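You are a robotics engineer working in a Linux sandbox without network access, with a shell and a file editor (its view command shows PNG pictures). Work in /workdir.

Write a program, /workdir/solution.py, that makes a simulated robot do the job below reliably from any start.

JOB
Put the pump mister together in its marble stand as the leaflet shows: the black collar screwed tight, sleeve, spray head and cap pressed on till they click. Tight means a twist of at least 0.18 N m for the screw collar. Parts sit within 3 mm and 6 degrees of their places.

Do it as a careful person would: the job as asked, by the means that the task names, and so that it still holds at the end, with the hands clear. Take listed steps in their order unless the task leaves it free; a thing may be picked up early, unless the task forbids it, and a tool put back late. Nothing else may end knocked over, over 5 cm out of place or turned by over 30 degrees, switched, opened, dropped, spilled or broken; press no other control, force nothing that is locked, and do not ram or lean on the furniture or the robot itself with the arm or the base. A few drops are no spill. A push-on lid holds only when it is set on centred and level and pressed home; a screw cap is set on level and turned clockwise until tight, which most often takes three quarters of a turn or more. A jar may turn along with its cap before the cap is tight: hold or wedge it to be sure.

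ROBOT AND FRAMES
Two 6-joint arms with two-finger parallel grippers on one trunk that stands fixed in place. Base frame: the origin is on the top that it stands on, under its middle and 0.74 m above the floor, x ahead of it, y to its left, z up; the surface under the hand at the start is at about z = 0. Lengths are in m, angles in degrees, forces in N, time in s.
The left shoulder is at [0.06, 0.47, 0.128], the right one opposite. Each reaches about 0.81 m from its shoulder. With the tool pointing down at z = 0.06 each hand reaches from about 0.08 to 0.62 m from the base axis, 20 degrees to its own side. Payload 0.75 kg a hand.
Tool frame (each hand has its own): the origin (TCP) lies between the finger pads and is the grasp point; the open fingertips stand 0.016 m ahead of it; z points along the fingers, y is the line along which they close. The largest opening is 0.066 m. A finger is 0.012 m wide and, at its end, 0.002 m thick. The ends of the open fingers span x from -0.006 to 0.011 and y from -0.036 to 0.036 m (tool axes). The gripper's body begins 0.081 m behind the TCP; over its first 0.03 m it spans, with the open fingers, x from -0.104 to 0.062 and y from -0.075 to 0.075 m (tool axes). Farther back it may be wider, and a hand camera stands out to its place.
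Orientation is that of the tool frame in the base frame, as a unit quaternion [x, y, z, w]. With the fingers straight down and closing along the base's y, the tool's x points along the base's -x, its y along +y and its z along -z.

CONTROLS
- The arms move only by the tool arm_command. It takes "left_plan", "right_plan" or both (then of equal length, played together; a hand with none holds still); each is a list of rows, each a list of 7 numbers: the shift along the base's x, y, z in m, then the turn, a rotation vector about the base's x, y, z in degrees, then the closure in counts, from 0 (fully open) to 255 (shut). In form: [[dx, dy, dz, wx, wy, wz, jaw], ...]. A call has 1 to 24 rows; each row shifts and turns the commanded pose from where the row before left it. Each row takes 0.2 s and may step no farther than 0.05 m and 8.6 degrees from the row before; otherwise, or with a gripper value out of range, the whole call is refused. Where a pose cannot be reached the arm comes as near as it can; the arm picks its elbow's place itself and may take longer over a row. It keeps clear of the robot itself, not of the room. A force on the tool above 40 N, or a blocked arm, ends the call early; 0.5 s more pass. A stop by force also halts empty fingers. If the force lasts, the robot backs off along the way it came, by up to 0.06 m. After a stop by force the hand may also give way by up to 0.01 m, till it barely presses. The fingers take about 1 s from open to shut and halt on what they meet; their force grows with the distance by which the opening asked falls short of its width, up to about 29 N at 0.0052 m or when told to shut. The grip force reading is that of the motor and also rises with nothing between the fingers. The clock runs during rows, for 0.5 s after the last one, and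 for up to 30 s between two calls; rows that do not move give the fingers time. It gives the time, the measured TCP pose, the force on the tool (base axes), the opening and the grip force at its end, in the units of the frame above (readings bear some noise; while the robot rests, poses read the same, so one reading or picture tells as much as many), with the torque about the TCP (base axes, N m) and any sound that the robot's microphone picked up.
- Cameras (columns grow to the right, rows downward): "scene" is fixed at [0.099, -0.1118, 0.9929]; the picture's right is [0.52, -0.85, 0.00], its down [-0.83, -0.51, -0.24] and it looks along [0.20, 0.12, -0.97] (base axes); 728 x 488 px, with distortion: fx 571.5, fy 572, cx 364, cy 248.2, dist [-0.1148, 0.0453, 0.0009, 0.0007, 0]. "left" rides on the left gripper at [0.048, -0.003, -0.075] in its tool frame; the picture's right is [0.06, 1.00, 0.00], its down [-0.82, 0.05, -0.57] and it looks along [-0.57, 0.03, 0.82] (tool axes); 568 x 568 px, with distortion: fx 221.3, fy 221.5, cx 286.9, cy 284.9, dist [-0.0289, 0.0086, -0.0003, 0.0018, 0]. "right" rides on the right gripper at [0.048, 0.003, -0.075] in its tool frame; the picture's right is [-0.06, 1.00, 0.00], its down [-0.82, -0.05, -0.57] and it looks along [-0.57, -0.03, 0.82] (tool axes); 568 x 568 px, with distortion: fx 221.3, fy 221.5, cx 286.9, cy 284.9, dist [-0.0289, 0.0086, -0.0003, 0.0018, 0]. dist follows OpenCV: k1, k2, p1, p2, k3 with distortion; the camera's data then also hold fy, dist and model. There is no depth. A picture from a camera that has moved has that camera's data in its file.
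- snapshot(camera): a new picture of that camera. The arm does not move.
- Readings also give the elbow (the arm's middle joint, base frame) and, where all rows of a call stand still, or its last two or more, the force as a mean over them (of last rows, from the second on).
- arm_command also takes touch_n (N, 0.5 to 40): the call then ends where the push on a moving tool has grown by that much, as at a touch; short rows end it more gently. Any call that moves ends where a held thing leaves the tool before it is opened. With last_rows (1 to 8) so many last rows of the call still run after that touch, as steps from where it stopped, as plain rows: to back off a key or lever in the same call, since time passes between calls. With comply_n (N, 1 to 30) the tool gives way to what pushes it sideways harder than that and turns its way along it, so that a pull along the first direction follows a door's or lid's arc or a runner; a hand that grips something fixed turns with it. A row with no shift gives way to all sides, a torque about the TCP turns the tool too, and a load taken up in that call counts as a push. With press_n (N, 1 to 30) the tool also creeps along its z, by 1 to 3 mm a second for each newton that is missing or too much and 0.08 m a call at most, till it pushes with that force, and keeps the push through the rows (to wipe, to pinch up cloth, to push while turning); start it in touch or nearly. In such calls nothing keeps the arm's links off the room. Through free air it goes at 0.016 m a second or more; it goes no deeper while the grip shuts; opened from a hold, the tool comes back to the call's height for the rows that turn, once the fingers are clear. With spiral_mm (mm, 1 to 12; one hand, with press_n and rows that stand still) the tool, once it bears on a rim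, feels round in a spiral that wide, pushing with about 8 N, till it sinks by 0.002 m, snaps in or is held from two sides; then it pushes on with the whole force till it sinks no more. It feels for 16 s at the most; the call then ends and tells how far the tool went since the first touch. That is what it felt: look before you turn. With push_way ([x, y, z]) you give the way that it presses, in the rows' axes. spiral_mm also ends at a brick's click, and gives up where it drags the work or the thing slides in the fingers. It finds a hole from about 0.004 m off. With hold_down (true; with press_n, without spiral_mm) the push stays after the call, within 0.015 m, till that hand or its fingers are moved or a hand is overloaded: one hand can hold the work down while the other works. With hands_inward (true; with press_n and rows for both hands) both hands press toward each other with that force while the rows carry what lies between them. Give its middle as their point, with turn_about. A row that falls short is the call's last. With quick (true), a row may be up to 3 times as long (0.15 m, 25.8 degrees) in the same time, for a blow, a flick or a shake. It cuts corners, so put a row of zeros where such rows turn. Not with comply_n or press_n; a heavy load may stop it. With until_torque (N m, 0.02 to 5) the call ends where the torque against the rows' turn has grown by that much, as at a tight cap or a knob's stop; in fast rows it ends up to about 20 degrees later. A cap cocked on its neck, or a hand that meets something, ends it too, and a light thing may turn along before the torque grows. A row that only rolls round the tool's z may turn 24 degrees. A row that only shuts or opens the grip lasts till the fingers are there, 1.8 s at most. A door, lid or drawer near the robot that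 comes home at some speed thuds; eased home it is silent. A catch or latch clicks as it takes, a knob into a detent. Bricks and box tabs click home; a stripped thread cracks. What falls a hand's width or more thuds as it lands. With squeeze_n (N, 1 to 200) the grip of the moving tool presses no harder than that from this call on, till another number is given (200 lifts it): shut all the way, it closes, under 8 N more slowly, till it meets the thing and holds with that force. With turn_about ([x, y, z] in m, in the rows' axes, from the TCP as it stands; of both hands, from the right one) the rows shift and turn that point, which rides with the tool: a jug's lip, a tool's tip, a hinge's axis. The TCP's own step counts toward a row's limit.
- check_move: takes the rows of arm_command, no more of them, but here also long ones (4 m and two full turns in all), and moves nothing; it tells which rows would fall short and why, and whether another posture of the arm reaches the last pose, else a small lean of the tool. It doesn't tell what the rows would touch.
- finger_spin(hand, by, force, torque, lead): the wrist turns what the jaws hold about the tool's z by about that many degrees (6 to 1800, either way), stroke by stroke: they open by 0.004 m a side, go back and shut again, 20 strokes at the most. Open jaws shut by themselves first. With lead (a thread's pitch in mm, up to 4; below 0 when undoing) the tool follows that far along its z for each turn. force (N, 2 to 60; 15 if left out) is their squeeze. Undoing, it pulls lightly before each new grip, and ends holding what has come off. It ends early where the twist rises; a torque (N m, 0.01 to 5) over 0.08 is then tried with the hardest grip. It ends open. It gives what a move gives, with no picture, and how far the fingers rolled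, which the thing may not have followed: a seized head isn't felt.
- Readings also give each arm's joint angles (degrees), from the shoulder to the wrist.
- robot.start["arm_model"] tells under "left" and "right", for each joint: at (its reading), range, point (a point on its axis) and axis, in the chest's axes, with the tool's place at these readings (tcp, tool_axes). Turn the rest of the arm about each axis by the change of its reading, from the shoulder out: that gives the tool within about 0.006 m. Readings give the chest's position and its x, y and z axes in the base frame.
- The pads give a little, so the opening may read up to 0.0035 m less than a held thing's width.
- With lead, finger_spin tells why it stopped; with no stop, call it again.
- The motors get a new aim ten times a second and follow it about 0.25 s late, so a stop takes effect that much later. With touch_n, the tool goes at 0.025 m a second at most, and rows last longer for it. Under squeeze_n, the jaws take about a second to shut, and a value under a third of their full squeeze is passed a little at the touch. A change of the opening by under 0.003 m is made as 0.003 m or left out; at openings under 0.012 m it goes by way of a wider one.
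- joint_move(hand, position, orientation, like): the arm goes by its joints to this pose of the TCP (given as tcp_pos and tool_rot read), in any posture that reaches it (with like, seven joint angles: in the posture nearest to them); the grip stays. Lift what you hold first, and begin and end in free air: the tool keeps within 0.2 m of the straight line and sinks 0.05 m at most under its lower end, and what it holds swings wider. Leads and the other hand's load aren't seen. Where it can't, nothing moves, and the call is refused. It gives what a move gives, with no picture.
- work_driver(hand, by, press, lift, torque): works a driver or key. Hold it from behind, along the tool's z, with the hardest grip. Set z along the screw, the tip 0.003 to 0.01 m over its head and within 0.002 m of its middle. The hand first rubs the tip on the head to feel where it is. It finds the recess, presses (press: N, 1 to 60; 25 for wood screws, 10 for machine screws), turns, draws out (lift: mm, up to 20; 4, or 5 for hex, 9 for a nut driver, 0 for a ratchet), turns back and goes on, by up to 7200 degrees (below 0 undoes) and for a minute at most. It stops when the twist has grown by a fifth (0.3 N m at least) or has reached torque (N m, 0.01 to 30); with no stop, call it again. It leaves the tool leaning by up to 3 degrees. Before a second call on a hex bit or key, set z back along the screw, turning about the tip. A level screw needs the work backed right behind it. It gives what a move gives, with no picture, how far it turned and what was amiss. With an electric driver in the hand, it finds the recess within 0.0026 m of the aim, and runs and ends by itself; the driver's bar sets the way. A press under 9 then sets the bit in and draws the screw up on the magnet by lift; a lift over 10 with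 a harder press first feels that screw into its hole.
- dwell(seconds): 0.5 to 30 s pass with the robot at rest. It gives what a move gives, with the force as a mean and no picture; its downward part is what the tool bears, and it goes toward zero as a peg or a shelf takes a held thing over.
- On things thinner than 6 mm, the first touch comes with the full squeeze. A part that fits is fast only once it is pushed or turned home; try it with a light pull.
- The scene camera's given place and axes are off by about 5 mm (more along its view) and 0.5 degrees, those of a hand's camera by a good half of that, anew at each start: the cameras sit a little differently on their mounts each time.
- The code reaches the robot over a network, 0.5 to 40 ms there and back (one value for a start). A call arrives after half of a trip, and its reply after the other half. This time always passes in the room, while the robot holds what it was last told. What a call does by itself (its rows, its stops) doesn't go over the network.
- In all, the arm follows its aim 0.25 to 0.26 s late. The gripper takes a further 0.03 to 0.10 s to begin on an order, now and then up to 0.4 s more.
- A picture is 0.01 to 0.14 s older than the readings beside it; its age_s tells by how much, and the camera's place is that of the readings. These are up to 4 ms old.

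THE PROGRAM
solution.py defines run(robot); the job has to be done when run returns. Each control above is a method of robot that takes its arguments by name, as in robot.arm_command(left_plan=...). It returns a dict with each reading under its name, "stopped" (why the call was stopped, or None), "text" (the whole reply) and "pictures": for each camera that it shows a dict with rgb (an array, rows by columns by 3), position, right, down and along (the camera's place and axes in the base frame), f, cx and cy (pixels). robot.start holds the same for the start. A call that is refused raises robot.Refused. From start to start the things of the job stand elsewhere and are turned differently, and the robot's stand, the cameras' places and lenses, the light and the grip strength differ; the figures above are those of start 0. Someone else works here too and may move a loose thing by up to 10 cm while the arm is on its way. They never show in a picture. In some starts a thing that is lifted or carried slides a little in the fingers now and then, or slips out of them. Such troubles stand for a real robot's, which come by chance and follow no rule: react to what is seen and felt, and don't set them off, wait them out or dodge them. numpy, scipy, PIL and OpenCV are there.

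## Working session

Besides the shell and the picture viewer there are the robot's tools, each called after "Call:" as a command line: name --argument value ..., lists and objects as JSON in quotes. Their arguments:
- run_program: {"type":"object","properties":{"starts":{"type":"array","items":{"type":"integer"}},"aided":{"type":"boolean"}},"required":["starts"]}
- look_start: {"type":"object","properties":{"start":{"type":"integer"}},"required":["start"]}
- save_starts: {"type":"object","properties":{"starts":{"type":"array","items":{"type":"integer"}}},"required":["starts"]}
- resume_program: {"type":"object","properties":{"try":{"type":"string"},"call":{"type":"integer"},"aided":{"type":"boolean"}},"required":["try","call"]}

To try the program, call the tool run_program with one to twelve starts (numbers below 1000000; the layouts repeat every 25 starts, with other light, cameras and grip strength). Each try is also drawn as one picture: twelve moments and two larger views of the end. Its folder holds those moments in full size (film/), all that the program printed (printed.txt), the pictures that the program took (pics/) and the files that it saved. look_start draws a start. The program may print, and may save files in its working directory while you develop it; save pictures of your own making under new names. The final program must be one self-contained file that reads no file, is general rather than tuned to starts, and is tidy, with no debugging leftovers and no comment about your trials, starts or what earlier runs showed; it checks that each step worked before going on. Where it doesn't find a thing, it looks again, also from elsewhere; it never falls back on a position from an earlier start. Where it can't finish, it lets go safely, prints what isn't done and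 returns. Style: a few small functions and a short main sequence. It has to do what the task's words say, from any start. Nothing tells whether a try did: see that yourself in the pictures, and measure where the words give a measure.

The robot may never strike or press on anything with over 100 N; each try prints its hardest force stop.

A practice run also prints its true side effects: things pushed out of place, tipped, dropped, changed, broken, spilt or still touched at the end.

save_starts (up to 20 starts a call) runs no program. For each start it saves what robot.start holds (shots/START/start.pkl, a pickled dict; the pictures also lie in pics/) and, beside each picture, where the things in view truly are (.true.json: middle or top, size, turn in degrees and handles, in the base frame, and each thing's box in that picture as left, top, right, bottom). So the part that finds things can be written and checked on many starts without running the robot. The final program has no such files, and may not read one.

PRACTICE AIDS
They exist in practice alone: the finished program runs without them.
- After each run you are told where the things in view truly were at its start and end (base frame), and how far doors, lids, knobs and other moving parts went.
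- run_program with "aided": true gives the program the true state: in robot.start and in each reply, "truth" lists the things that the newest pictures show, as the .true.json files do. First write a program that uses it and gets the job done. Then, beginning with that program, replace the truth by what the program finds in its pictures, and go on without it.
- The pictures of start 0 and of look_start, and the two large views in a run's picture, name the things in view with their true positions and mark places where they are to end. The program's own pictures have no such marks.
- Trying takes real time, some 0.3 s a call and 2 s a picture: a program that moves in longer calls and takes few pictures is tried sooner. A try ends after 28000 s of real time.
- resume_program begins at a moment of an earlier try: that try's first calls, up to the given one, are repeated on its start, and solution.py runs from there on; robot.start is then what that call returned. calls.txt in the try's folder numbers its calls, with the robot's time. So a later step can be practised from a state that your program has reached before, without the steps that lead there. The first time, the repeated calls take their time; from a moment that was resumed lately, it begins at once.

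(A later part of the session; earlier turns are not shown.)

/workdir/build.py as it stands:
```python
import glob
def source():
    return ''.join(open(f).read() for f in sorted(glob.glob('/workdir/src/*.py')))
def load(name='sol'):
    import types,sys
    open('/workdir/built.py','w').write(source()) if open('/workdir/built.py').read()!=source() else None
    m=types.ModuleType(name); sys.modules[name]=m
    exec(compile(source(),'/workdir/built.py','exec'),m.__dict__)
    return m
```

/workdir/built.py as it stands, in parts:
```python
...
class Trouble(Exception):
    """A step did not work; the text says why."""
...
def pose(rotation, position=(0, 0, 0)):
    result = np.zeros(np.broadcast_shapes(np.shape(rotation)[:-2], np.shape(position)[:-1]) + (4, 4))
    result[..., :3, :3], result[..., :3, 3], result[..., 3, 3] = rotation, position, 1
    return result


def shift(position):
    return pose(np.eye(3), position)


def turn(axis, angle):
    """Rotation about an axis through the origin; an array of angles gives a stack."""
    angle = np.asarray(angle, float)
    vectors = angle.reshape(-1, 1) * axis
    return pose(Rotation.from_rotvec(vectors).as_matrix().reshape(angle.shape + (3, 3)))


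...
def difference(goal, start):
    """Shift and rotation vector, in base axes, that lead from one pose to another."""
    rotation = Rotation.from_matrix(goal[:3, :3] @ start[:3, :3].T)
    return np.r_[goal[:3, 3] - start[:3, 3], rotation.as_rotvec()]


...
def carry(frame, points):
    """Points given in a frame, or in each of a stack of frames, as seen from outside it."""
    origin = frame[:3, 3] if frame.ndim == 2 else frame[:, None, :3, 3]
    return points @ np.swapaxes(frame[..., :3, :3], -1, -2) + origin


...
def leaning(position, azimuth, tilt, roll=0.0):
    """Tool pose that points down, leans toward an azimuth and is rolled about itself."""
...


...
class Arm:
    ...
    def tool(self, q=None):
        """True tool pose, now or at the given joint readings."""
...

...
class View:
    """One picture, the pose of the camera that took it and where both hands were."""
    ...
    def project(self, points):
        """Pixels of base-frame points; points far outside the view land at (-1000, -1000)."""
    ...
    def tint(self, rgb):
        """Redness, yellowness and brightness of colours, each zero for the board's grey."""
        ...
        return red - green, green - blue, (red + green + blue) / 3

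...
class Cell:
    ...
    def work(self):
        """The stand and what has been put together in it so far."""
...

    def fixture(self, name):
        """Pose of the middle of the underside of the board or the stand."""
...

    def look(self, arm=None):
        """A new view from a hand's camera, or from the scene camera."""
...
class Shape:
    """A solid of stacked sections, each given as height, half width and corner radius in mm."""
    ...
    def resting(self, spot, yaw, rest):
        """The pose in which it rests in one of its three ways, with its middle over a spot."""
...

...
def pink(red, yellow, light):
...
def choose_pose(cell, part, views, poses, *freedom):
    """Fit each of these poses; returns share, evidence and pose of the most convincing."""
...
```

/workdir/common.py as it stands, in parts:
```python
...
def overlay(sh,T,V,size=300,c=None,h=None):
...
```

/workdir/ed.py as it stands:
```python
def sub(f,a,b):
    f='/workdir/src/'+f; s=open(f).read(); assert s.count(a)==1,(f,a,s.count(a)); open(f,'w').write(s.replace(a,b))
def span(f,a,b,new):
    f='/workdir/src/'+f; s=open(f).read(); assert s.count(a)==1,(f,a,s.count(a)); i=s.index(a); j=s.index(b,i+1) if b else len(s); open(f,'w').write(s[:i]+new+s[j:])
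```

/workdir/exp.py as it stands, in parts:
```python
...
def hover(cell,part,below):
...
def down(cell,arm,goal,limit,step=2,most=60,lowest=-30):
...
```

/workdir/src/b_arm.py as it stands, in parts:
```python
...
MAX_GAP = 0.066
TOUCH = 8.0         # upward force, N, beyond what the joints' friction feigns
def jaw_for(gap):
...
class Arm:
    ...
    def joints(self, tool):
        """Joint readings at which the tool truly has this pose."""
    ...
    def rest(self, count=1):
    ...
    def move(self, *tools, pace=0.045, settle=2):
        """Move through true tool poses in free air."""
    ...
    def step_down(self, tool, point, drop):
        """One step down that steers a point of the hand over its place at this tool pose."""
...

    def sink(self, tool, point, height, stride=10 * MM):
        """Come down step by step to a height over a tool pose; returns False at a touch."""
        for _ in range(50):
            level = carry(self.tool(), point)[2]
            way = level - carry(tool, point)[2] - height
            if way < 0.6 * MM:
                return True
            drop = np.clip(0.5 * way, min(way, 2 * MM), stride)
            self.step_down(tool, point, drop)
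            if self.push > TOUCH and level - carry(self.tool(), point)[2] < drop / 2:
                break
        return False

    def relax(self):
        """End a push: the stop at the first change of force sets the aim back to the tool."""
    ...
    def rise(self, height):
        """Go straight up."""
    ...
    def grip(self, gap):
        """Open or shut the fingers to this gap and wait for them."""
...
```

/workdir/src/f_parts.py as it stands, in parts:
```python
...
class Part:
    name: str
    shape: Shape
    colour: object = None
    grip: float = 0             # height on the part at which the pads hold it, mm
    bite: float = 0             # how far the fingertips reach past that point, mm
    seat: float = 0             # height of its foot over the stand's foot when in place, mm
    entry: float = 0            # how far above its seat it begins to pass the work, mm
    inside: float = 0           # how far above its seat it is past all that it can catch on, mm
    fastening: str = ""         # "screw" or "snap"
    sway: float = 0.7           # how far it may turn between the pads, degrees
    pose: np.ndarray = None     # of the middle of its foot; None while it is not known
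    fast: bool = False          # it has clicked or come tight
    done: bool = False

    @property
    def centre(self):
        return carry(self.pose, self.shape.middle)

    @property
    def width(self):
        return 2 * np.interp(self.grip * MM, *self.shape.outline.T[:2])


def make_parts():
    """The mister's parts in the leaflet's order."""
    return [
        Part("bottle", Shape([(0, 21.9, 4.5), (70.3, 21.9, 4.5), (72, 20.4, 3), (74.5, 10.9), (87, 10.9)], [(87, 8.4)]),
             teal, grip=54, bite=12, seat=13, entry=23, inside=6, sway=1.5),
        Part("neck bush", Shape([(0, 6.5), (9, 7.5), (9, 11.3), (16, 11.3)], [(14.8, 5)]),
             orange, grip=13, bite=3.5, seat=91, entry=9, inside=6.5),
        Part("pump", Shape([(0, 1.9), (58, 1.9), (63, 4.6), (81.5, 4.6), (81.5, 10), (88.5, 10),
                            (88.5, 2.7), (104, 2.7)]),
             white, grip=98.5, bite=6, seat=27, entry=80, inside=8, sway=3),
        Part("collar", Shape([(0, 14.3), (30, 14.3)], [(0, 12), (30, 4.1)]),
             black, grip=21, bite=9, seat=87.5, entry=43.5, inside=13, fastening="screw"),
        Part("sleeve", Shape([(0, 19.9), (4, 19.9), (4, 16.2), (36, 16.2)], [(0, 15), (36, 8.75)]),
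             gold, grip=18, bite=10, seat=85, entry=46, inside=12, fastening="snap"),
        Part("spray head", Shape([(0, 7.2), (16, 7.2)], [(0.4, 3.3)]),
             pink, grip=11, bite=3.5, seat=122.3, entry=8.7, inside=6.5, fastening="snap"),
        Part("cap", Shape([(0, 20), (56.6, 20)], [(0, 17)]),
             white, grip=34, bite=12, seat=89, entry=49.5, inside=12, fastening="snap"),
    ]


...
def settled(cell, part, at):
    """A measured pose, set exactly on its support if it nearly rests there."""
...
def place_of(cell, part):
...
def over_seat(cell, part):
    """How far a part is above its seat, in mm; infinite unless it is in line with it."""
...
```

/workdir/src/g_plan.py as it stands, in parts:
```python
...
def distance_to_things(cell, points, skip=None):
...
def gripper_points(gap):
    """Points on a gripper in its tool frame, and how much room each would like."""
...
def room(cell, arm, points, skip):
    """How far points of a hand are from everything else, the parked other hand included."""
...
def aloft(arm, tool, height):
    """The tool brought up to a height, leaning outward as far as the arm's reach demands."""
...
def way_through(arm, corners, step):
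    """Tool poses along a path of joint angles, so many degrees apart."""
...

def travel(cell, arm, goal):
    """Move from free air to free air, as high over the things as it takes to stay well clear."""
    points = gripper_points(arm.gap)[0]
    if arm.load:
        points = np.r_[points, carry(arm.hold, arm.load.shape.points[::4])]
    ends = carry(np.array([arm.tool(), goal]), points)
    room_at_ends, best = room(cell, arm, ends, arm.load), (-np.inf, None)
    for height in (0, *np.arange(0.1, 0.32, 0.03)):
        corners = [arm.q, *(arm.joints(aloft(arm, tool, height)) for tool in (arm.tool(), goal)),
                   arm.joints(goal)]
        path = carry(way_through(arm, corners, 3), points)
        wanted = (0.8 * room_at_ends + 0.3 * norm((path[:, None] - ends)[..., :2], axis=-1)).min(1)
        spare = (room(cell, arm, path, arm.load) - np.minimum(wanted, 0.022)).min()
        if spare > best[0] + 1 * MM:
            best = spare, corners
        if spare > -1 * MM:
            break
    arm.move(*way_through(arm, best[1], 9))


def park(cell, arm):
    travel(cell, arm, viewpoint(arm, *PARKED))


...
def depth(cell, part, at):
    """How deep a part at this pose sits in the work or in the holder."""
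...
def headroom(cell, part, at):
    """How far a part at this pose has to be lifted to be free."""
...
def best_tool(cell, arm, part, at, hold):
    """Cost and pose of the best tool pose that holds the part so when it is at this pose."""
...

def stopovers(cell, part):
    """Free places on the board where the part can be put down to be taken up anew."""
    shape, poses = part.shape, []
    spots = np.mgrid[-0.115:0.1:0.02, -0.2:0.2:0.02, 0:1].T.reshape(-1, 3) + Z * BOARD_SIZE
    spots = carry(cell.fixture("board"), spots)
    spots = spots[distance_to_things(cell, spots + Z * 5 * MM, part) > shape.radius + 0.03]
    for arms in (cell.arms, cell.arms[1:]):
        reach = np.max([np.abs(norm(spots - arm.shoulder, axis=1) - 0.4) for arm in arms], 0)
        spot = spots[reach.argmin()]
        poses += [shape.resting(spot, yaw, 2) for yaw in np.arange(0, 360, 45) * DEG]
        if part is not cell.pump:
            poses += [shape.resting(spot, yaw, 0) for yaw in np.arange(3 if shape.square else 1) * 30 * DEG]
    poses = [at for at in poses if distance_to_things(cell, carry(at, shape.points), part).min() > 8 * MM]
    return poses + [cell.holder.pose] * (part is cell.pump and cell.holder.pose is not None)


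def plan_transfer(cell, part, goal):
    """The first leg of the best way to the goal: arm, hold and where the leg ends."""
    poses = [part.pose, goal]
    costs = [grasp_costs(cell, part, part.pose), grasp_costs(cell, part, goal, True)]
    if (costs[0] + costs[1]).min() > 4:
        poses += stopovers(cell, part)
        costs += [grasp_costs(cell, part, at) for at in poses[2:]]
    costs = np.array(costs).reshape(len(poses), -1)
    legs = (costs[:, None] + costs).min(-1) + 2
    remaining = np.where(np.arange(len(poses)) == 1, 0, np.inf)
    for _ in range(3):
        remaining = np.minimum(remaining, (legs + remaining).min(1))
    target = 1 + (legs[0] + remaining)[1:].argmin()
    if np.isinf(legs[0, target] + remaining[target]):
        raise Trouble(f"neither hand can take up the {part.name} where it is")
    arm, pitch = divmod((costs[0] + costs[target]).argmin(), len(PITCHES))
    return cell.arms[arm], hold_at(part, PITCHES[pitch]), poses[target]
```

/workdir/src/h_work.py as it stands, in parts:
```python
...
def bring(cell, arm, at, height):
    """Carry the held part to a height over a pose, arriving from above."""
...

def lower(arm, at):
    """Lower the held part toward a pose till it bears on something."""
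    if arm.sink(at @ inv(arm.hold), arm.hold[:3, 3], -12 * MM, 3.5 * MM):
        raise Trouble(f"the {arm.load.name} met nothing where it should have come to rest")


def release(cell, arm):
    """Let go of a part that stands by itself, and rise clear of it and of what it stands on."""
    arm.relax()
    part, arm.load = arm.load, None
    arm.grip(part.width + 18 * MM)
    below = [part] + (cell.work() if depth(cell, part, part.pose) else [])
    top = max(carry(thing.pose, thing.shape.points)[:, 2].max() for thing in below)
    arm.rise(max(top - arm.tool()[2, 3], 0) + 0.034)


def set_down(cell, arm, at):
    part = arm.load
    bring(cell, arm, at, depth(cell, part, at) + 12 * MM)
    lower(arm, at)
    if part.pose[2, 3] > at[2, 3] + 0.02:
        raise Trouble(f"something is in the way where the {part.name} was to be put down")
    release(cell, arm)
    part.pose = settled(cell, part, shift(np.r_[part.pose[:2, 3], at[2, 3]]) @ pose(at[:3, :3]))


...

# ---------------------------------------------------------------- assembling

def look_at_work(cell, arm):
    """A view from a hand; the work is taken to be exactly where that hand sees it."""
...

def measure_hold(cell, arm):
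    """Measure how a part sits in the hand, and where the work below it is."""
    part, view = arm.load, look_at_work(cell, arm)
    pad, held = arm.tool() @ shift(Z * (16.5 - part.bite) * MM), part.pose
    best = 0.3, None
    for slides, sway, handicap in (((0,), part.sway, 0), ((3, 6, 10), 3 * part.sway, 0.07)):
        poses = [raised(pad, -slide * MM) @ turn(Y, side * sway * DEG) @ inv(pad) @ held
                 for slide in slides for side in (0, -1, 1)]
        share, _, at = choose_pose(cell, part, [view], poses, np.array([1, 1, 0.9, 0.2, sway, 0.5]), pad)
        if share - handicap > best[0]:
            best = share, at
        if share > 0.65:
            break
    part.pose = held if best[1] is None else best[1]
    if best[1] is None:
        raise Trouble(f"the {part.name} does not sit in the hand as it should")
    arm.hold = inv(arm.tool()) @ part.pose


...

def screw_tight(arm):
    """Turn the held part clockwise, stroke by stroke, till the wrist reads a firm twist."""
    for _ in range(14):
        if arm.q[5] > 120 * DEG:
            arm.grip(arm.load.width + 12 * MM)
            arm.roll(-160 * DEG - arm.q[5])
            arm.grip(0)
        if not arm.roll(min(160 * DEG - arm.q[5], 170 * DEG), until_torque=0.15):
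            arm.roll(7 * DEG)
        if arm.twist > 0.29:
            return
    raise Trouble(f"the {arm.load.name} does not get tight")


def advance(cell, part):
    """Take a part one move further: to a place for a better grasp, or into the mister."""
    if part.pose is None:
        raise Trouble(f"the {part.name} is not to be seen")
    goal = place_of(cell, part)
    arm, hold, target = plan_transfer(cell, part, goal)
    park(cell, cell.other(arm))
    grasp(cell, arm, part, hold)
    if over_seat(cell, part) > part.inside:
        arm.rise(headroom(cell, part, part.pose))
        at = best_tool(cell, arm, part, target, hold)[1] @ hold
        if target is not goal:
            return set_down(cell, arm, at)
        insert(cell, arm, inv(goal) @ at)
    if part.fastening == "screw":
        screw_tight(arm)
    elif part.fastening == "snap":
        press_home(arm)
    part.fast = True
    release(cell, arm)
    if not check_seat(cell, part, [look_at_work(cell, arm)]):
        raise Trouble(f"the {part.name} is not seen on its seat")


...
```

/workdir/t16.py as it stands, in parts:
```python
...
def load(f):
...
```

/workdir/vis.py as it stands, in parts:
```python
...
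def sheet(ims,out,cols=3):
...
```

View /workdir/v/a.png

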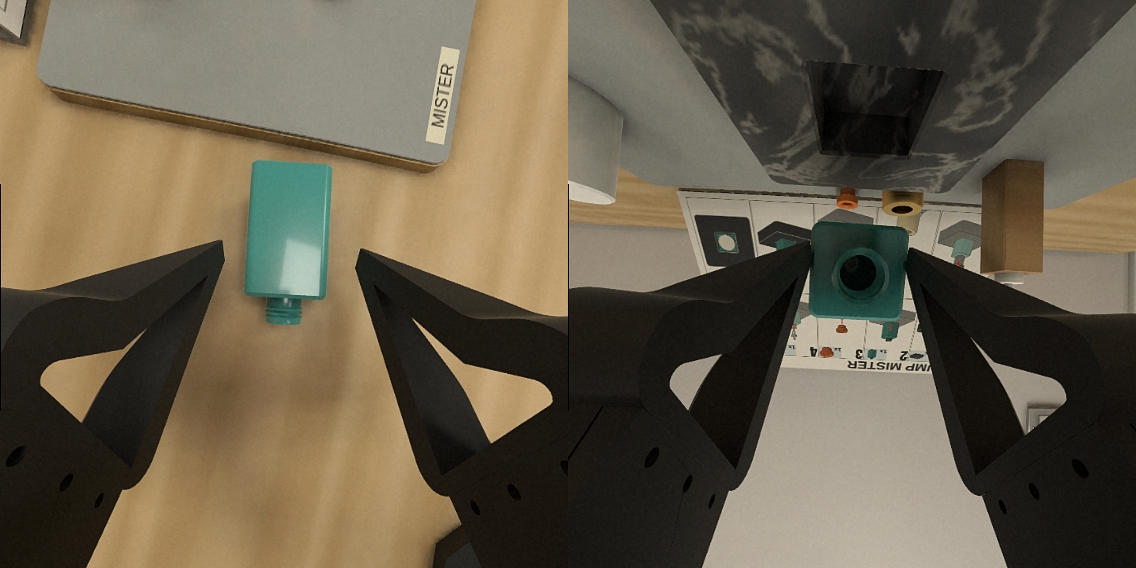

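```bash
cd /workdir; diff -rq src old/src_030; python3 - <<'E'
import pickle,numpy as np
np.set_printoptions(precision=1,suppress=True,linewidth=200)
T=pickle.load(open('traces.pkl','rb'))
for k,v in T.items():
    if 'head' in k[2]:
        print(k); print('   ',' | '.join(f'{r[0]:.1f},{r[1]:.1f} z{r[2]:.1f} F{r[3]:.0f}{"*" if r[4]==1 else ""}' for r in v))
E
grep -h -A6 "advance spray head" runs/030_start10/dev.txt | head -12
```

```text
('030_start1', 260, 'spray head')
    -3.2,-0.4 z17.9 F3 | -2.9,0.3 z17.2 F4 | -1.6,0.1 z14.0 F3 | -0.4,-0.5 z12.1 F1 | -0.0,-0.2 z11.7 F2 | 0.0,-0.2 z8.3 F2 | 0.2,-0.5 z8.2 F5 | 0.2,-0.1 z6.3 F10 | 0.4,-0.4 z5.4 F7 | 0.4,-0.2 z2.2 F7 | 0.3,-0.7 z0.3 F5* | 0.6,-0.2 z-0.1 F8*
('030_start2', 314, 'spray head')
    -2.1,-0.3 z18.3 F4 | -0.8,-0.7 z14.3 F4 | 0.7,-0.4 z13.8 F4 | -0.2,0.8 z10.0 F2 | -0.2,0.3 z6.8 F5 | -0.3,-0.3 z6.4 F5 | 0.1,0.1 z5.8 F8 | -0.1,-0.1 z4.8 F9 | -0.0,0.0 z3.6 F12 | -0.0,-0.0 z3.5 F10 | -0.2,-0.5 z-0.5 F9*
('030_start4', 283, 'spray head')
    -1.4,-0.3 z17.5 F3 | -0.9,-0.6 z17.3 F2 | 0.6,-0.5 z17.5 F-1 | 0.1,-1.0 z16.0 F-0 | 0.8,0.1 z14.9 F2 | 0.9,0.0 z12.1 F3 | -0.2,0.0 z7.4 F6 | 0.0,0.7 z6.0 F9 | -0.1,0.9 z3.3 F8 | -0.1,1.0 z0.8 F11*
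('030_start6', 269, 'spray head')
    0.7,0.2 z18.4 F2 | 0.3,-0.3 z15.5 F5 | -0.5,-0.2 z11.8 F2 | -0.3,0.3 z10.6 F3 | 0.1,-1.0 z9.0 F5 | -0.1,-0.6 z7.7 F6 | -0.3,-0.8 z7.5 F1 | -0.2,-0.6 z7.5 F4 | -0.1,-0.5 z7.4 F5 | 0.3,0.7 z6.9 F9 | 0.2,1.7 z2.2 F5* | 0.1,1.7 z2.1 F1* | 0.0,1.5 z1.1 F4* | 0.1,1.6 z0.9 F7* | 0.5,2.3 z0.8 F14*
('030_start7', 312, 'spray head')
    0.7,-0.2 z14.8 F3 | 0.5,-0.3 z11.7 F2 | 0.5,-0.4 z8.6 F2 | -0.1,-0.5 z6.3 F1 | 0.3,0.0 z5.1 F4 | 0.4,0.3 z4.5 F6 | 0.4,0.1 z4.3 F6 | 0.2,0.2 z2.8 F10 | 0.3,0.2 z2.1 F10 | 0.4,0.4 z1.8 F9 | 0.2,0.3 z-1.5 F10*
('030_start9', 596, 'spray head')
    -0.8,0.3 z18.1 F4 | -0.1,-0.5 z14.2 F3 | 0.1,0.0 z12.5 F3 | -0.2,-0.2 z11.8 F1 | -0.1,-0.1 z9.7 F3 | 0.2,0.1 z7.5 F5 | 0.1,-0.1 z7.3 F0 | -0.1,0.1 z6.5 F6 | 0.2,0.4 z5.4 F9 | 0.2,0.6 z3.7 F12 | -0.1,0.3 z-0.4 F11*
('030_start10', 252, 'spray head')
    -2.2,1.1 z14.1 F3 | -1.9,0.5 z5.8 F4 | -1.7,0.7 z5.8 F7 | -1.9,0.7 z5.6 F9 | -2.0,0.7 z5.6 F11 | -1.6,1.0 z5.7 F14 | -1.5,1.1 z5.6 F15 | -1.4,1.0 z5.6 F14 | -1.4,0.9 z5.5 F14 | -1.7,0.9 z5.4 F15 | -1.6,1.0 z5.4 F21 | -1.7,1.0 z5.3 F22 | -1.5,1.5 z4.8 F22 | -1.2,1.9 z4.3 F27 | -1.3,1.8 z3.4 F23 | -1.3,1.8 z1.0 F28 | -1.5,-0.2 z-5.3 F21
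('030_start11', 474, 'spray head')
    0.6,-0.4 z18.1 F2 | -0.1,-1.6 z16.4 F-1 | 0.5,-0.6 z16.5 F2 | -0.3,0.1 z13.6 F2 | 0.1,0.3 z13.4 F1 | 0.4,0.4 z11.6 F-1 | 0.2,-0.3 z8.5 F4 | 0.1,-0.4 z7.1 F6 | 0.7,0.1 z6.2 F11 | 0.6,0.5 z4.4 F12 | 0.6,0.5 z1.1 F6*
('030_start12', 316, 'spray head')
    1.2,-1.0 z17.1 F2 | 1.3,-0.7 z16.6 F2 | 0.9,-0.7 z14.9 F3 | -1.7,0.6 z11.1 F4 | -1.8,0.5 z9.5 F6 | -1.7,0.6 z9.5 F3 | 1.1,-0.0 z8.7 F4 | -0.0,0.5 z5.6 F8 | 0.2,0.2 z5.0 F3 | 0.3,0.3 z5.0 F10 | 0.1,0.4 z1.3 F7*
252 == advance spray head clock 396.6
    plan right pitch 0 goal
263 grasp share 0.80 moved [-1.44 -0.45  0.  ] hold err [-0.37  0.   -1.39] gap 13.6 grip 31.0
268 measured 0.80 anchor 0.59 [ 1.06  0.52 -0.01] d [-0.44  0.17 -2.22] [-4.37  2.57  0.  ] spray head off [-2.19  1.09 14.07] lean [2.96 4.85] F 3.3 gap 13.6 | T [338, -59, 159] foot 151 tilt 1
271 lowered spray head off [-1.9   0.75  5.64] lean [0.53 0.6 ] F 9.4 gap 13.6 steps 3 free max 0
284 TROUBLE the spray head did not click | last fit 0.31 choose 0.80
Looking again, because the spray head did not click.
--
336 == advance spray head clock 481.9
336 TROUBLE the spray head is not to be seen | last fit 0.02 choose 0.02
Looking again, because the spray head is not to be seen.
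385 seen spray head False 0.44 anchor 0.59 [ 0.07 -0.53 -2.14] | T [336, -62, 148] foot 135 tilt 50
```

```bash
cd /workdir; cat > t20.py <<'E'
from t16 import *
ims=[]
fs=[f for f in sorted(glob.glob('ms/030*.pkl')) if load(f)[1].load.name=='spray head']
for f in fs[:8]:
    cell,arm,view,T=load(f); part=arm.load
    fit(cell,cell.work(),[view],(8,6,4,3,2),SHIFTED)
    pad,held=arm.tool()@shift(Z*(16.5-part.bite)*MM),part.pose
    s,ev,at=choose_pose(cell,part,[view],[held],np.array([1,1,.9,.2,.7,.5]),pad)
    c=part.centre; u=np.round(view.project(c)); h=36
    im=cv2.resize(cv2.getRectSubPix(view.rgb,(2*h+1,2*h+1),tuple(u)),(380,380),interpolation=cv2.INTER_CUBIC); im=(255*np.clip(im/np.percentile(im,99.5),0,1)**.8).astype(np.uint8)
    ims+=[im,overlay(part.shape,at,view,380,c,h)]; print(f,round(s,2))
vis.sheet(ims,'v/a.png',4)
E
python3 t20.py
```

```text
ms/030_start10_268.pkl 0.58
ms/030_start11_493.pkl 0.71
ms/030_start12_331.pkl 0.83
ms/030_start1_276.pkl 0.67
ms/030_start2_330.pkl 0.68
ms/030_start4_300.pkl 0.76
ms/030_start6_285.pkl 0.77
ms/030_start7_328.pkl 0.6
```

View /workdir/v/a.png

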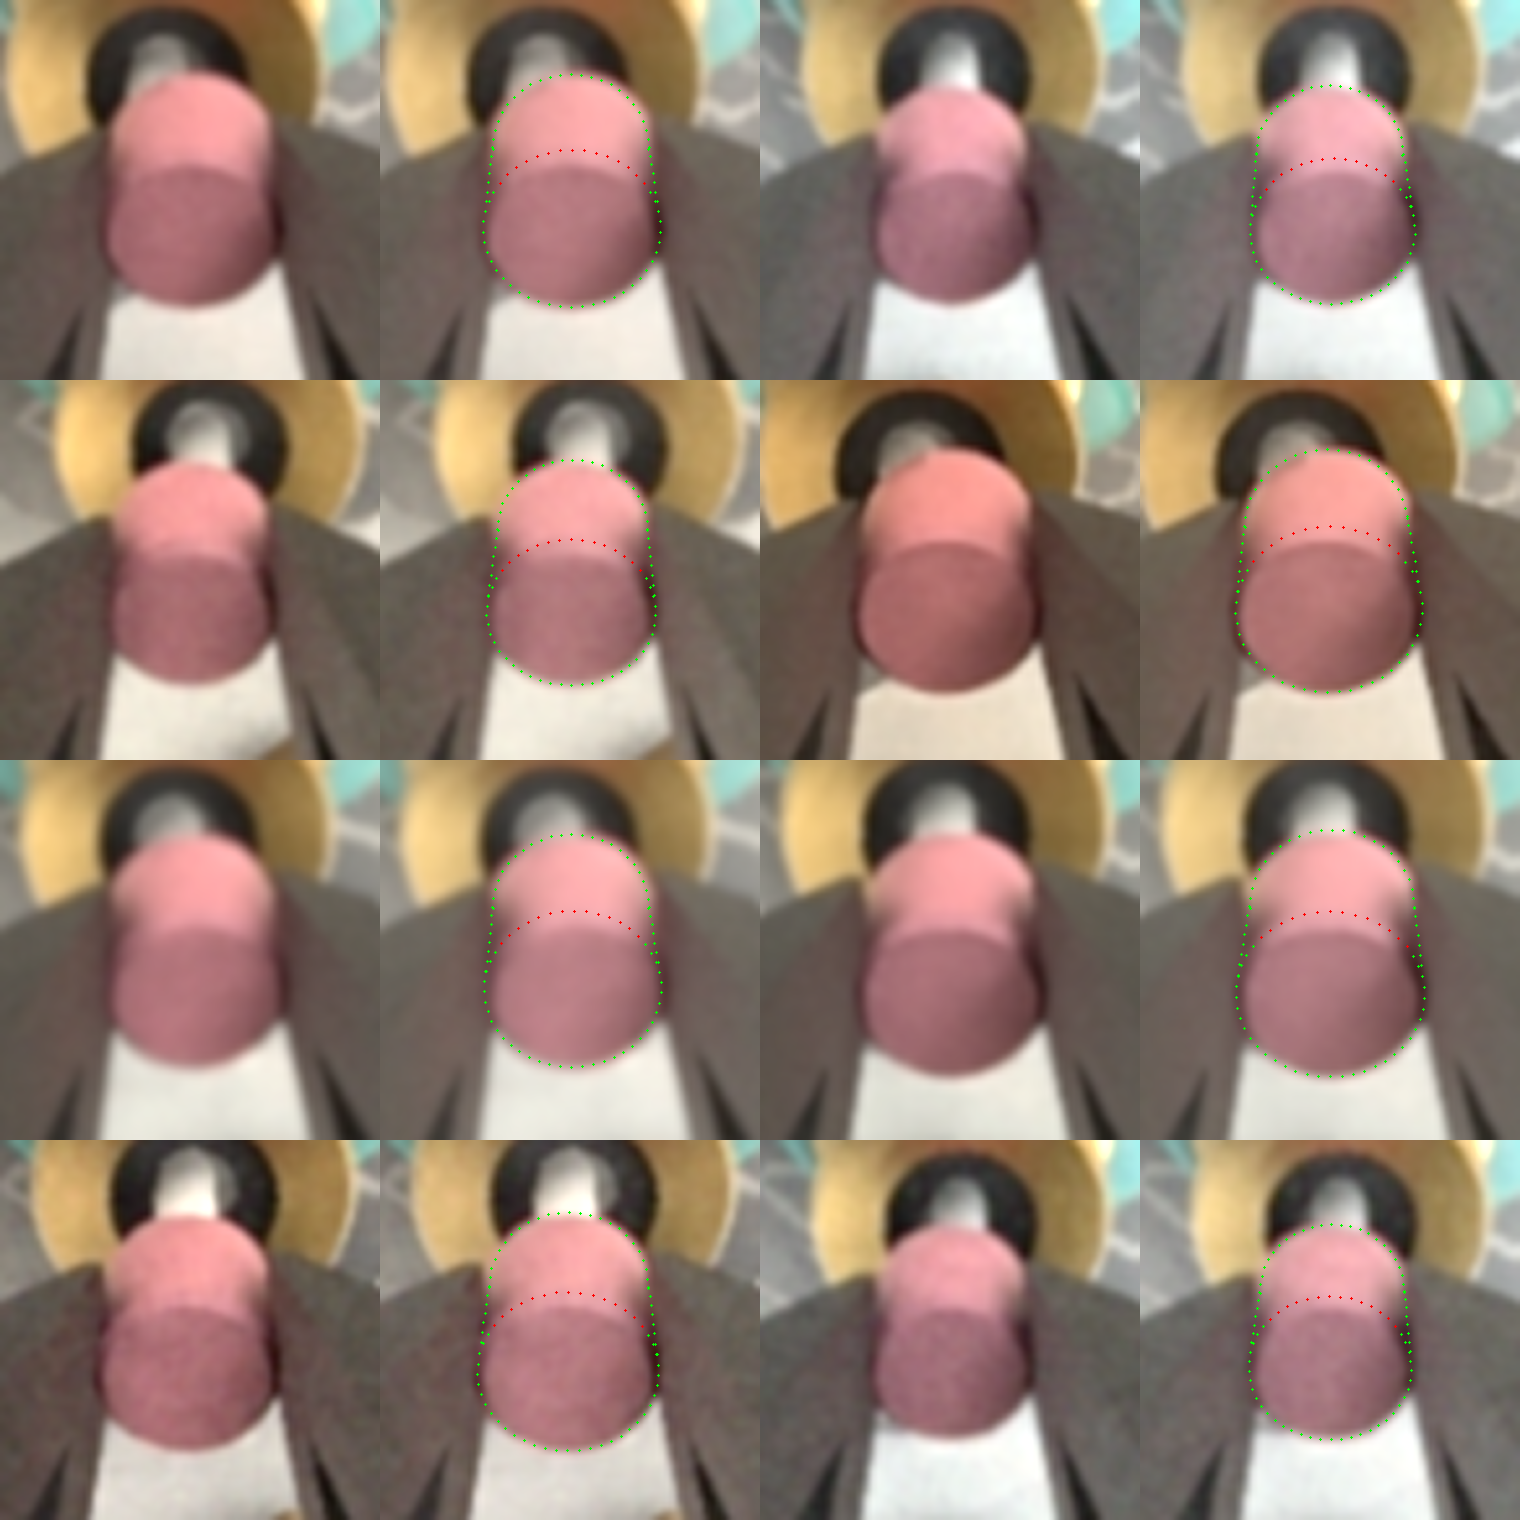

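```bash
cd /workdir; cat > t21.py <<'E'
from t16 import *
fs=[f for f in sorted(glob.glob('ms/*.pkl')) if load(f)[1].load.name=='spray head' and not ('029_start11' in f and int(f[:-4].split('_')[-1])>380)]
D=[]
for f in fs:
    cell,arm,view,T=load(f); fit(cell,cell.work(),[view],(8,6,4,3,2),SHIFTED); D.append((cell,arm,view,T,arm.load.pose))
for o in ([(0,7.2),(16,7.2)],[(0,7.2),(15,7.2),(16,6.2)],[(0,7.2),(15.3,7.2),(16,6.5)],[(0,7.2),(14.5,7.2),(16,6)],[(0,7.2),(16,6.6)],[(0,7.0),(15,7.0),(16,6.2)],[(0,7.2),(14,7.2),(16,6.4)],[(0,7.2),(15,7.2),(16,6.0)],[(0,7.3),(16,6.4)]):
    sh=Shape(o,[(0.4,3.3)]); E=[];Sh=[];W=[]
    for cell,arm,view,T,held in D:
        part=arm.load; part.shape=sh; pad=arm.tool()@shift(Z*(16.5-part.bite)*MM)
        s,ev,at=choose_pose(cell,part,[view],[held],np.array([1,1,.9,.2,.7,.5]),pad)
        ref=T[NAMES['sleeve']]; t=T[NAMES['head']]
        E.append((carry(at,Z*.008)-carry(cell.parts[4].pose,Z*.018)-(np.array(t['centre'])-ref['centre']))/MM); Sh.append(s)
        s,ev,at=choose_pose(cell,part,[view],[held],np.array([1,1,2,.2,4,.5]),pad); W.append(difference(pad,pad)[0]+(inv(pad)@at)[0,2]/DEG-(inv(pad)@held)[0,2]/DEG)
    print(o,'share %.2f min %.2f'%(np.mean(Sh),min(Sh)),'err',np.mean(E,0),np.std(E,0),'tilt %.1f %.1f'%(np.mean(W),np.std(W)),len(E))
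E
python3 t21.py
```

```text
[(0, 7.2), (16, 7.2)] share 0.69 min 0.53 err [-0.15  0.07 -0.07] [0.86 0.7  0.49] tilt -1.8 2.8 15
[(0, 7.2), (15, 7.2), (16, 6.2)] share 0.66 min 0.53 err [-0.06  0.2   0.37] [0.85 0.67 0.47] tilt -1.9 2.8 15
[(0, 7.2), (15.3, 7.2), (16, 6.5)] share 0.72 min 0.55 err [-0.01  0.2   0.26] [0.84 0.62 0.47] tilt -0.9 0.6 15
[(0, 7.2), (14.5, 7.2), (16, 6)] share 0.59 min 0.34 err [0.07 0.42 0.42] [1.   0.71 0.52] tilt -2.6 3.2 15
[(0, 7.2), (16, 6.6)] share 0.77 min 0.52 err [0.02 0.3  0.2 ] [0.91 0.63 0.47] tilt -1.3 0.7 15
[(0, 7.0), (15, 7.0), (16, 6.2)] share 0.68 min 0.53 err [0.02 0.28 0.43] [0.97 0.72 0.54] tilt -2.7 2.8 15
[(0, 7.2), (14, 7.2), (16, 6.4)] share 0.69 min 0.45 err [-0.14  0.31  0.38] [0.89 0.66 0.46] tilt -0.1 0.7 15
[(0, 7.2), (15, 7.2), (16, 6.0)] share 0.57 min 0.43 err [-0.06  0.18  0.3 ] [0.87 0.68 0.49] tilt -2.7 3.3 15
[(0, 7.3), (16, 6.4)] share 0.75 min 0.52 err [-0.1   0.3   0.35] [0.9  0.65 0.48] tilt 0.0 0.5 15
```

```bash
cd /workdir; grep -A8 "advance spray head" runs/029_start16/dev.txt | head -30; grep -A4 "advance spray head" runs/030_start11/dev.txt | cut -c1-170; cat > t22.py <<'E'
from common import *
ims=[]
for run in ('029_start16','030_start11'):
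    log=pickle.load(open(f'runs/{run}/log.pkl','rb'))
    c=[]
    for i,(n,kw,r) in enumerate(log):
        if n!='snapshot' or kw['camera']=='scene': continue
        t=[x for x in r['truth'] if x['name']=='spray head']
        if not t or t[0]['tilt']<45: continue
        v=View(r['pictures'][kw['camera']]); p=np.array(t[0]['centre'])
        c.append((norm(p-v.eye),i,v,p))
    for d,i,v,p in sorted(c,key=lambda x:x[0])[:4]:
        v.grey=np.full(3,np.median(v.light)); m=gaussian_filter(pink(*v.tint(v.rgb))*(np.hypot(*(np.mgrid[:568,:568][::-1]-v.project(p)[:,None,None]))<45),5); y,x=np.unravel_index(m.argmax(),m.shape)
        im=cv2.resize(cv2.getRectSubPix(v.rgb,(61,61),(float(x),float(y))),(380,380),interpolation=cv2.INTER_CUBIC); ims.append((255*np.clip(im/np.percentile(im,99.5),0,1)**.8).astype(np.uint8)); print(run,i,d)
vis.sheet(ims,'v/a.png',4)
E
python3 t22.py
```

```text
303 == advance spray head clock 474.8
    plan right pitch 60 goal
313 grasp share 0.74 moved [-0.78 -0.23  0.  ] hold err [-0.9   0.    0.53] gap 13.9 grip 32.3
320 measured 0.60 anchor 0.56 [-0.51 -0.82 -1.53] d [ 0.39 -0.38 -2.89] [-1.46 -1.77  0.02] spray head off [ 0.37 -1.24 15.34] lean [-1.8   1.44] F 1.5 gap 13.9 | T [343, -62, 158] foot 150 tilt 0
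325 lowered spray head off [-1.3   1.24  4.52] lean [-0.08 -0.61] F 8.6 gap 13.9 steps 5 free max 4.0
327 pressed spray head off [-1.24  1.46 -0.18] lean [-0.05 -0.78] F 9.3 gap 13.9 CLICK
331 seen True 0.75 anchor 0.51 [-0.19 -0.13  0.03] | T [341, -60, 143] foot 134 tilt 4
331 == advance cap clock 518.0
    plan right pitch 0 goal
358 == advance spray head clock 582.5
    plan left pitch -135 stopover [227.26  -3.98  19.2 ] up 0
370 grasp share 0.78 moved [ 0.06 -0.49 -0.  ] hold err [ 0.37 -0.    1.07] gap 13.9 grip 33.1
381 lowered spray head off [-109.17   55.45 -115.44] lean [40.47 40.55] F 8.6 gap 14.0 steps 5 free max 2.4
384 set down [233.55   2.08  19.2 ]
384 == advance spray head clock 588.6
    plan left pitch 53 stopover [232.92   1.67  12.  ] up 1
393 TROUBLE the fingers met something on their way to the spray head | last fit 0.61 choose 0.67
Looking again, because the fingers met something on their way to the spray head.
445 seen spray head False 0.25 anchor 0.49 [ 0.07 -0.13 -5.79] | T [235, -2, 19] foot 11 tilt 90
--
445 == advance spray head clock 707.1
    plan left pitch 53 stopover [232.92   1.67  12.  ] up 1
458 grasp share 0.62 moved [-1.22  0.9  -0.  ] hold err [-0.3  0.   0.6] gap 13.8 grip 33.2
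471 lowered spray head off [-104.82   61.42 -121.93] lean [-0.51 -0.26] F 11.8 gap 13.8 steps 5 free max 3.1
474 set down [233.13   1.66  20.  ]
474 == advance spray head clock 746.1
    plan right pitch 0 goal
486 grasp share 0.84 moved [-1.33 -1.76 -0.  ] hold err [-0.12 -0.    0.31] gap 13.6 grip 32.7
493 measured 0.73 anchor 0.61 [0.49 0.38 0.19] d [ 1.56 -0.22  0.32] [ 0.6  -0.35  0.01] spray head off [ 0.63 -0.42 18.06] lean [-0.28 -0.67] F 2.4 gap 13.6 | T [341, -6
501 lowered spray head off [0.74 0.11 6.16] lean [-0.39 -0.47] F 11.0 gap 13.6 steps 8 free max 1.7
029_start16 306 0.14864111140596334
029_start16 200 0.17220281646941782
029_start16 257 0.22095687362017047
029_start16 161 0.28672246162447756
030_start11 363 0.12454962866263393
030_start11 450 0.15239238826135643
030_start11 390 0.15914113233227922
030_start11 243 0.16855921808076826
```

View /workdir/v/a.png

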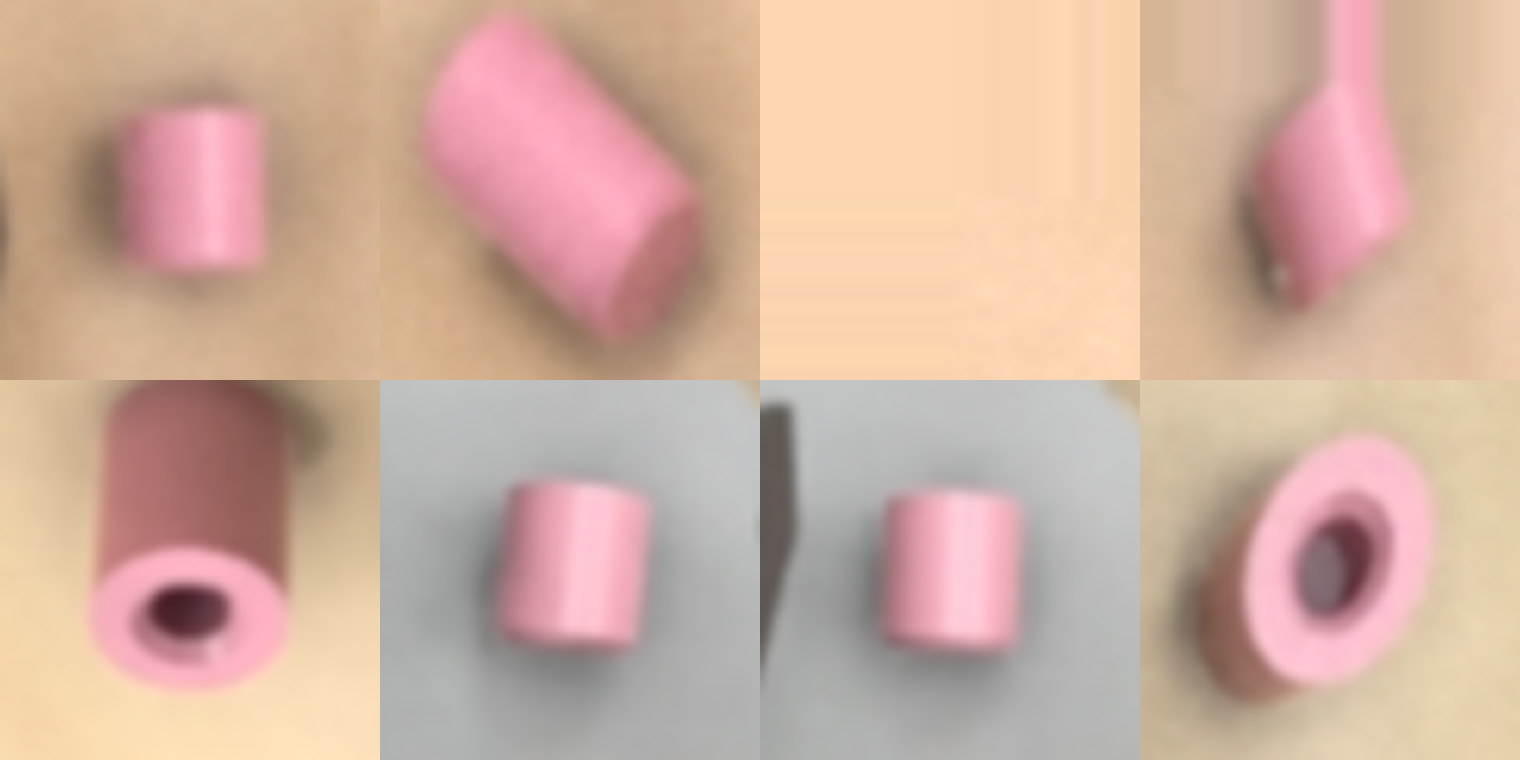

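```bash
cd /workdir; cat > e1.py <<'E'
from ed import *
sub('f_parts.py','Shape([(0, 7.2), (16, 7.2)], [(0.4, 3.3)]),\n             pink, grip=11, bite=3.5, seat=122.3, entry=8.7, inside=6.5, fastening="snap")',
    'Shape([(0, 7.2), (15.3, 7.2), (16, 6.5)], [(0.4, 3.3)]),\n             pink, grip=11, bite=3.5, seat=122.3, entry=8.7, inside=4, fastening="snap", drag=5.5)')
sub('f_parts.py','''    sway: float = 0.7 ''','''    drag: float = 0             # friction on its way in, N
    sway: float = 0.7 ''')
sub('f_parts.py','''        return 2 * np.interp(self.grip * MM, *self.shape.outline.T[:2])
''','''        return 2 * np.interp(self.grip * MM, *self.shape.outline.T[:2])

    @property
    def hang(self):
        """How far it may come to hang below the pads if it slides and swings in the hand."""
        return np.hypot(self.grip * MM, self.shape.radius) + 12 * MM
''')
sub('b_arm.py','def sink(self, tool, point, height, stride=10 * MM):','def sink(self, tool, point, height, stride=10 * MM, drag=0):')
sub('b_arm.py','if self.push > TOUCH and level','if self.push > TOUCH + drag and level')
span('g_plan.py','def travel(','def park(','''def swept(arm, tools):
    """Points of the hand and its load at these tool poses, and where the load might swing to."""
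    points = gripper_points(arm.gap)[0]
    if not arm.load:
        return carry(tools, points)
    hanging = tools[:, None, :3, 3] - np.outer((0.5, 1), Z * arm.load.hang)
    return np.concatenate([carry(tools, points), carry(tools @ arm.hold, arm.load.shape.points[::4]), hanging], 1)


def travel(cell, arm, goal):
    """Move from free air to free air, as high over the things as it takes to stay well clear."""
    ends = swept(arm, np.array([arm.tool(), goal]))
    room_at_ends, best = room(cell, arm, ends, arm.load), (-np.inf, None)
    room_at_ends -= 0.2 * np.abs(room_at_ends)
    for height in np.arange(0.14, 0.33, 0.03):
        corners = [arm.q, *(arm.joints(aloft(arm, tool, height)) for tool in (arm.tool(), goal)),
                   arm.joints(goal)]
        path = swept(arm, way_through(arm, corners, 3))
        wanted = (room_at_ends + 0.3 * norm((path[:, None] - ends)[..., :2], axis=-1)).min(1)
        spare = (room(cell, arm, path, arm.load) - np.minimum(wanted, 0.022)).min()
        if spare > best[0] + 1 * MM:
            best = spare, corners
        if spare > -1 * MM:
            break
    arm.move(*way_through(arm, best[1], 9))


''')
span('g_plan.py','def stopovers(','def plan_transfer','''def free_spots(cell, part):
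    """Two free spots on the board: one handy for both hands and one for the right hand."""
    spots = np.mgrid[-0.115:0.1:0.02, -0.2:0.2:0.02, 0:1].T.reshape(-1, 3) + Z * BOARD_SIZE
    spots = carry(cell.fixture("board"), spots)
    spots = spots[distance_to_things(cell, spots + Z * 5 * MM, part) > part.shape.radius + 0.03]
    strain = np.array([np.abs(norm(spots - arm.shoulder, axis=1) - 0.4) for arm in cell.arms])
    return spots[[strain.max(0).argmin(), strain[1].argmin()]]


def stopovers(cell, part):
    """Poses in which the part can be put down to be taken up anew."""
    shape, poses = part.shape, []
    for spot in free_spots(cell, part):
        poses += [shape.resting(spot, yaw, 2) for yaw in np.arange(0, 360, 45) * DEG]
        if part is not cell.pump:
            poses += [shape.resting(spot, yaw, 0) for yaw in np.arange(3 if shape.square else 1) * 30 * DEG]
    poses = [at for at in poses if distance_to_things(cell, carry(at, shape.points), part).min() > 8 * MM]
    return poses + [cell.holder.pose] * (part is cell.pump and cell.holder.pose is not None)


''')
span('h_work.py','def lower(','def release','''def measure_hold(cell, arm, view):
    """Measure how a part sits in the hand: as grasped, slid down, or swung round the pads.

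    Returns whether the view showed it.
    """
    part, best = arm.load, (0.28, None)
    pad, held = arm.tool() @ shift(Z * (16.5 - part.bite) * MM), part.pose
    away = Z * np.sign(part.shape.height / 2 - carry(inv(held), pad[:3, 3])[2])
    sways = np.array([0, -1, 1]) * part.sway
    for slides, swings, play, handicap in (((0,), sways, (1, 1, 0.9, 0.2, part.sway, 0.5), 0),
                                           ((3, 6, 10), sways, (1, 1, 0.9, 0.2, part.sway, 0.5), 0.07),
                                           ((0, 12), range(-120, 121, 12), (4, 1, 4, 0.5, 6, 1), 0.2)):
        poses = [pad @ turn(Y, swing * DEG) @ inv(pad) @ held @ shift(away * slide * MM)
                 for slide in slides for swing in swings]
        share, _, at = choose_pose(cell, part, [view], poses, np.array(play), pad)
        if share - handicap > best[0]:
            best = share, at
        if best[0] > 0.65 - handicap:
            break
    part.pose = held if best[1] is None else best[1]
    arm.hold = inv(arm.tool()) @ part.pose
    if part.pose[:3, 2] @ held[:3, 2] < np.cos(12 * DEG):
        raise Trouble(f"the {part.name} has swung round in the hand")
    return best[1] is not None


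def lower(arm, at):
    """Lower the held part toward a pose till it bears on something."""
    if arm.sink(at @ inv(arm.hold), arm.hold[:3, 3], -12 * MM, 3.5 * MM, arm.load.drag):
        raise Trouble(f"the {arm.load.name} met nothing where it should have come to rest")


''')
span('h_work.py','def set_down(','# ---------------------------------------------------------------- assembling','''def hover(cell, arm, at):
    """Bring the held part over a pose, so high that it is free however it hangs."""
    drop = (at @ inv(arm.hold))[2, 3] - carry(at, arm.load.shape.points)[:, 2].min()
    bring(cell, arm, at, depth(cell, arm.load, at) + max(arm.load.hang - drop, 12 * MM))


def set_down(cell, arm, at):
    """Lower the held part to a pose, or onto whatever it meets on the way, and let go."""
    part = arm.load
    if arm.sink(at @ inv(arm.hold), arm.hold[:3, 3], 10 * MM):
        arm.sink(at @ inv(arm.hold), arm.hold[:3, 3], -20 * MM, 3.5 * MM)
    release(cell, arm)
    part.pose = settled(cell, part, shift(np.r_[part.pose[:2, 3], at[2, 3]]) @ pose(at[:3, :3]))


def put_away(cell, arm):
    """Get rid of the held part: leave it in its place if it is in, else put it down."""
    part = arm.load
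    if over_seat(cell, part) < part.inside:
        return release(cell, arm)
    arm.relax()
    arm.rise(part.entry * MM + 0.01 if over_seat(cell, part) < part.entry else 0.02)
    ways = [best_tool(cell, arm, part, at, arm.hold) for at in stopovers(cell, part)]
    tool = min(ways, key=lambda way: way[0])[1]
    if tool is None:        # it cannot rest in the way it is held, so it has to tip over
        tool = leaning(free_spots(cell, part)[0], 0, 0)
        tool[2, 3] += max(tool[2, 3] - carry(tool @ arm.hold, part.shape.points)[:, 2].min(), 0.02)
    hover(cell, arm, tool @ arm.hold)
    set_down(cell, arm, tool @ arm.hold)


def clear_hands(cell):
    """Put down whatever is held, open both hands and take them out of the way."""
    for arm in sorted(cell.arms, key=lambda arm: not arm.load):
        for _ in range(3):
            try:
                if arm.load:
                    put_away(cell, arm)
                elif arm.tool()[2, 3] < 0.18:
                    arm.grip(arm.gap + 12 * MM)
                    arm.rise(0.04)
                arm.jaw = jaw_for(MAX_GAP)
                park(cell, arm)
                break
            except (Trouble, cell.robot.Refused) as trouble:
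                print(f"Letting go, because {trouble}.")
                arm.load = None


''')
span('h_work.py','def measure_hold(cell, arm):','def screw_tight','''def feel_in(cell, arm, aim, width):
    """Lower the held part into its place, feeling round for the fit where it catches."""
    part = arm.load
    for _ in range(3):
        lower(arm, aim)
        if over_seat(cell, part) < part.inside or arm.clicked:
            return True
        if arm.play(arm.rest(3), spiral_mm=width, press_n=8, push_way=[0, 0, -1]):
            break
        aim = shift((part.pose - aim)[:3, 3] * (1, 1, 0)) @ aim
    return over_seat(cell, part) < part.inside or arm.clicked


def press_home(arm):
    """Push the held part straight down; returns whether it clicked."""
    start = arm.tool()
    for _ in range(16):
        if arm.clicked or arm.push > 33 or arm.tool()[2, 3] < start[2, 3] - 10 * MM:
            break
        arm.step_down(start, arm.hold[:3, 3], 3 * MM)
    return arm.clicked


def insert(cell, arm, spin):
    """Put the held part, turned so, into its place; lift it off and aim anew if that fails."""
    part = arm.load
    for width in (3, 5, 7):
        bring(cell, arm, place_of(cell, part) @ spin, (part.entry + 9) * MM)
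        if not measure_hold(cell, arm, look_at_work(cell, arm)):
            raise Trouble(f"the {part.name} does not sit in the hand as it should")
        if feel_in(cell, arm, place_of(cell, part) @ spin, width):
            if part.fastening != "snap" or press_home(arm):
                return
        arm.relax()
        arm.rise((part.entry + 15 - min(over_seat(cell, part), part.entry)) * MM)
    raise Trouble(f"the {part.name} does not go into its place")


''')
span('h_work.py','    if over_seat(cell, part) > part.inside:\n        arm.rise','    part.fast = True','''    if over_seat(cell, part) > part.inside or (part.fastening == "snap" and not press_home(arm)):
        arm.rise(headroom(cell, part, part.pose))
        at = best_tool(cell, arm, part, target, hold)[1] @ hold
        if target is not goal:
            hover(cell, arm, at)
            measure_hold(cell, arm, cell.look(arm))
            return set_down(cell, arm, at)
        insert(cell, arm, inv(goal) @ at)
    if part.fastening == "screw":
        screw_tight(arm)
''')
E
python3 e1.py; sed -n '/^def advance/,$p' src/h_work.py
```

```text
def advance(cell, part):
    """Take a part one move further: to a place for a better grasp, or into the mister."""
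    if part.pose is None:
        raise Trouble(f"the {part.name} is not to be seen")
    goal = place_of(cell, part)
    arm, hold, target = plan_transfer(cell, part, goal)
    park(cell, cell.other(arm))
    grasp(cell, arm, part, hold)
    if over_seat(cell, part) > part.inside or (part.fastening == "snap" and not press_home(arm)):
        arm.rise(headroom(cell, part, part.pose))
        at = best_tool(cell, arm, part, target, hold)[1] @ hold
        if target is not goal:
            hover(cell, arm, at)
            measure_hold(cell, arm, cell.look(arm))
            return set_down(cell, arm, at)
        insert(cell, arm, inv(goal) @ at)
    if part.fastening == "screw":
        screw_tight(arm)
    part.fast = True
    release(cell, arm)
    if not check_seat(cell, part, [look_at_work(cell, arm)]):
        raise Trouble(f"the {part.name} is not seen on its seat")


def assemble(cell):
    """Work through the parts in order; after any mishap, clear the hands and look again."""
    for _ in range(40):
        if not cell.todo() or (cell.tours > 7 and not cell.known):
            break
        try:
            if not cell.known:
                if cell.tours:
                    clear_hands(cell)
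                find_parts(cell)
            else:
                advance(cell, cell.todo()[0])
        except (Trouble, cell.robot.Refused) as trouble:
            print(f"Looking again, because {trouble}.")
            cell.known = False


def run(robot):
    cell = Cell(robot)
    try:
        assemble(cell)
    finally:
        clear_hands(cell)
        print("Not done:", ", ".join(part.name for part in cell.todo()) or "nothing")
```

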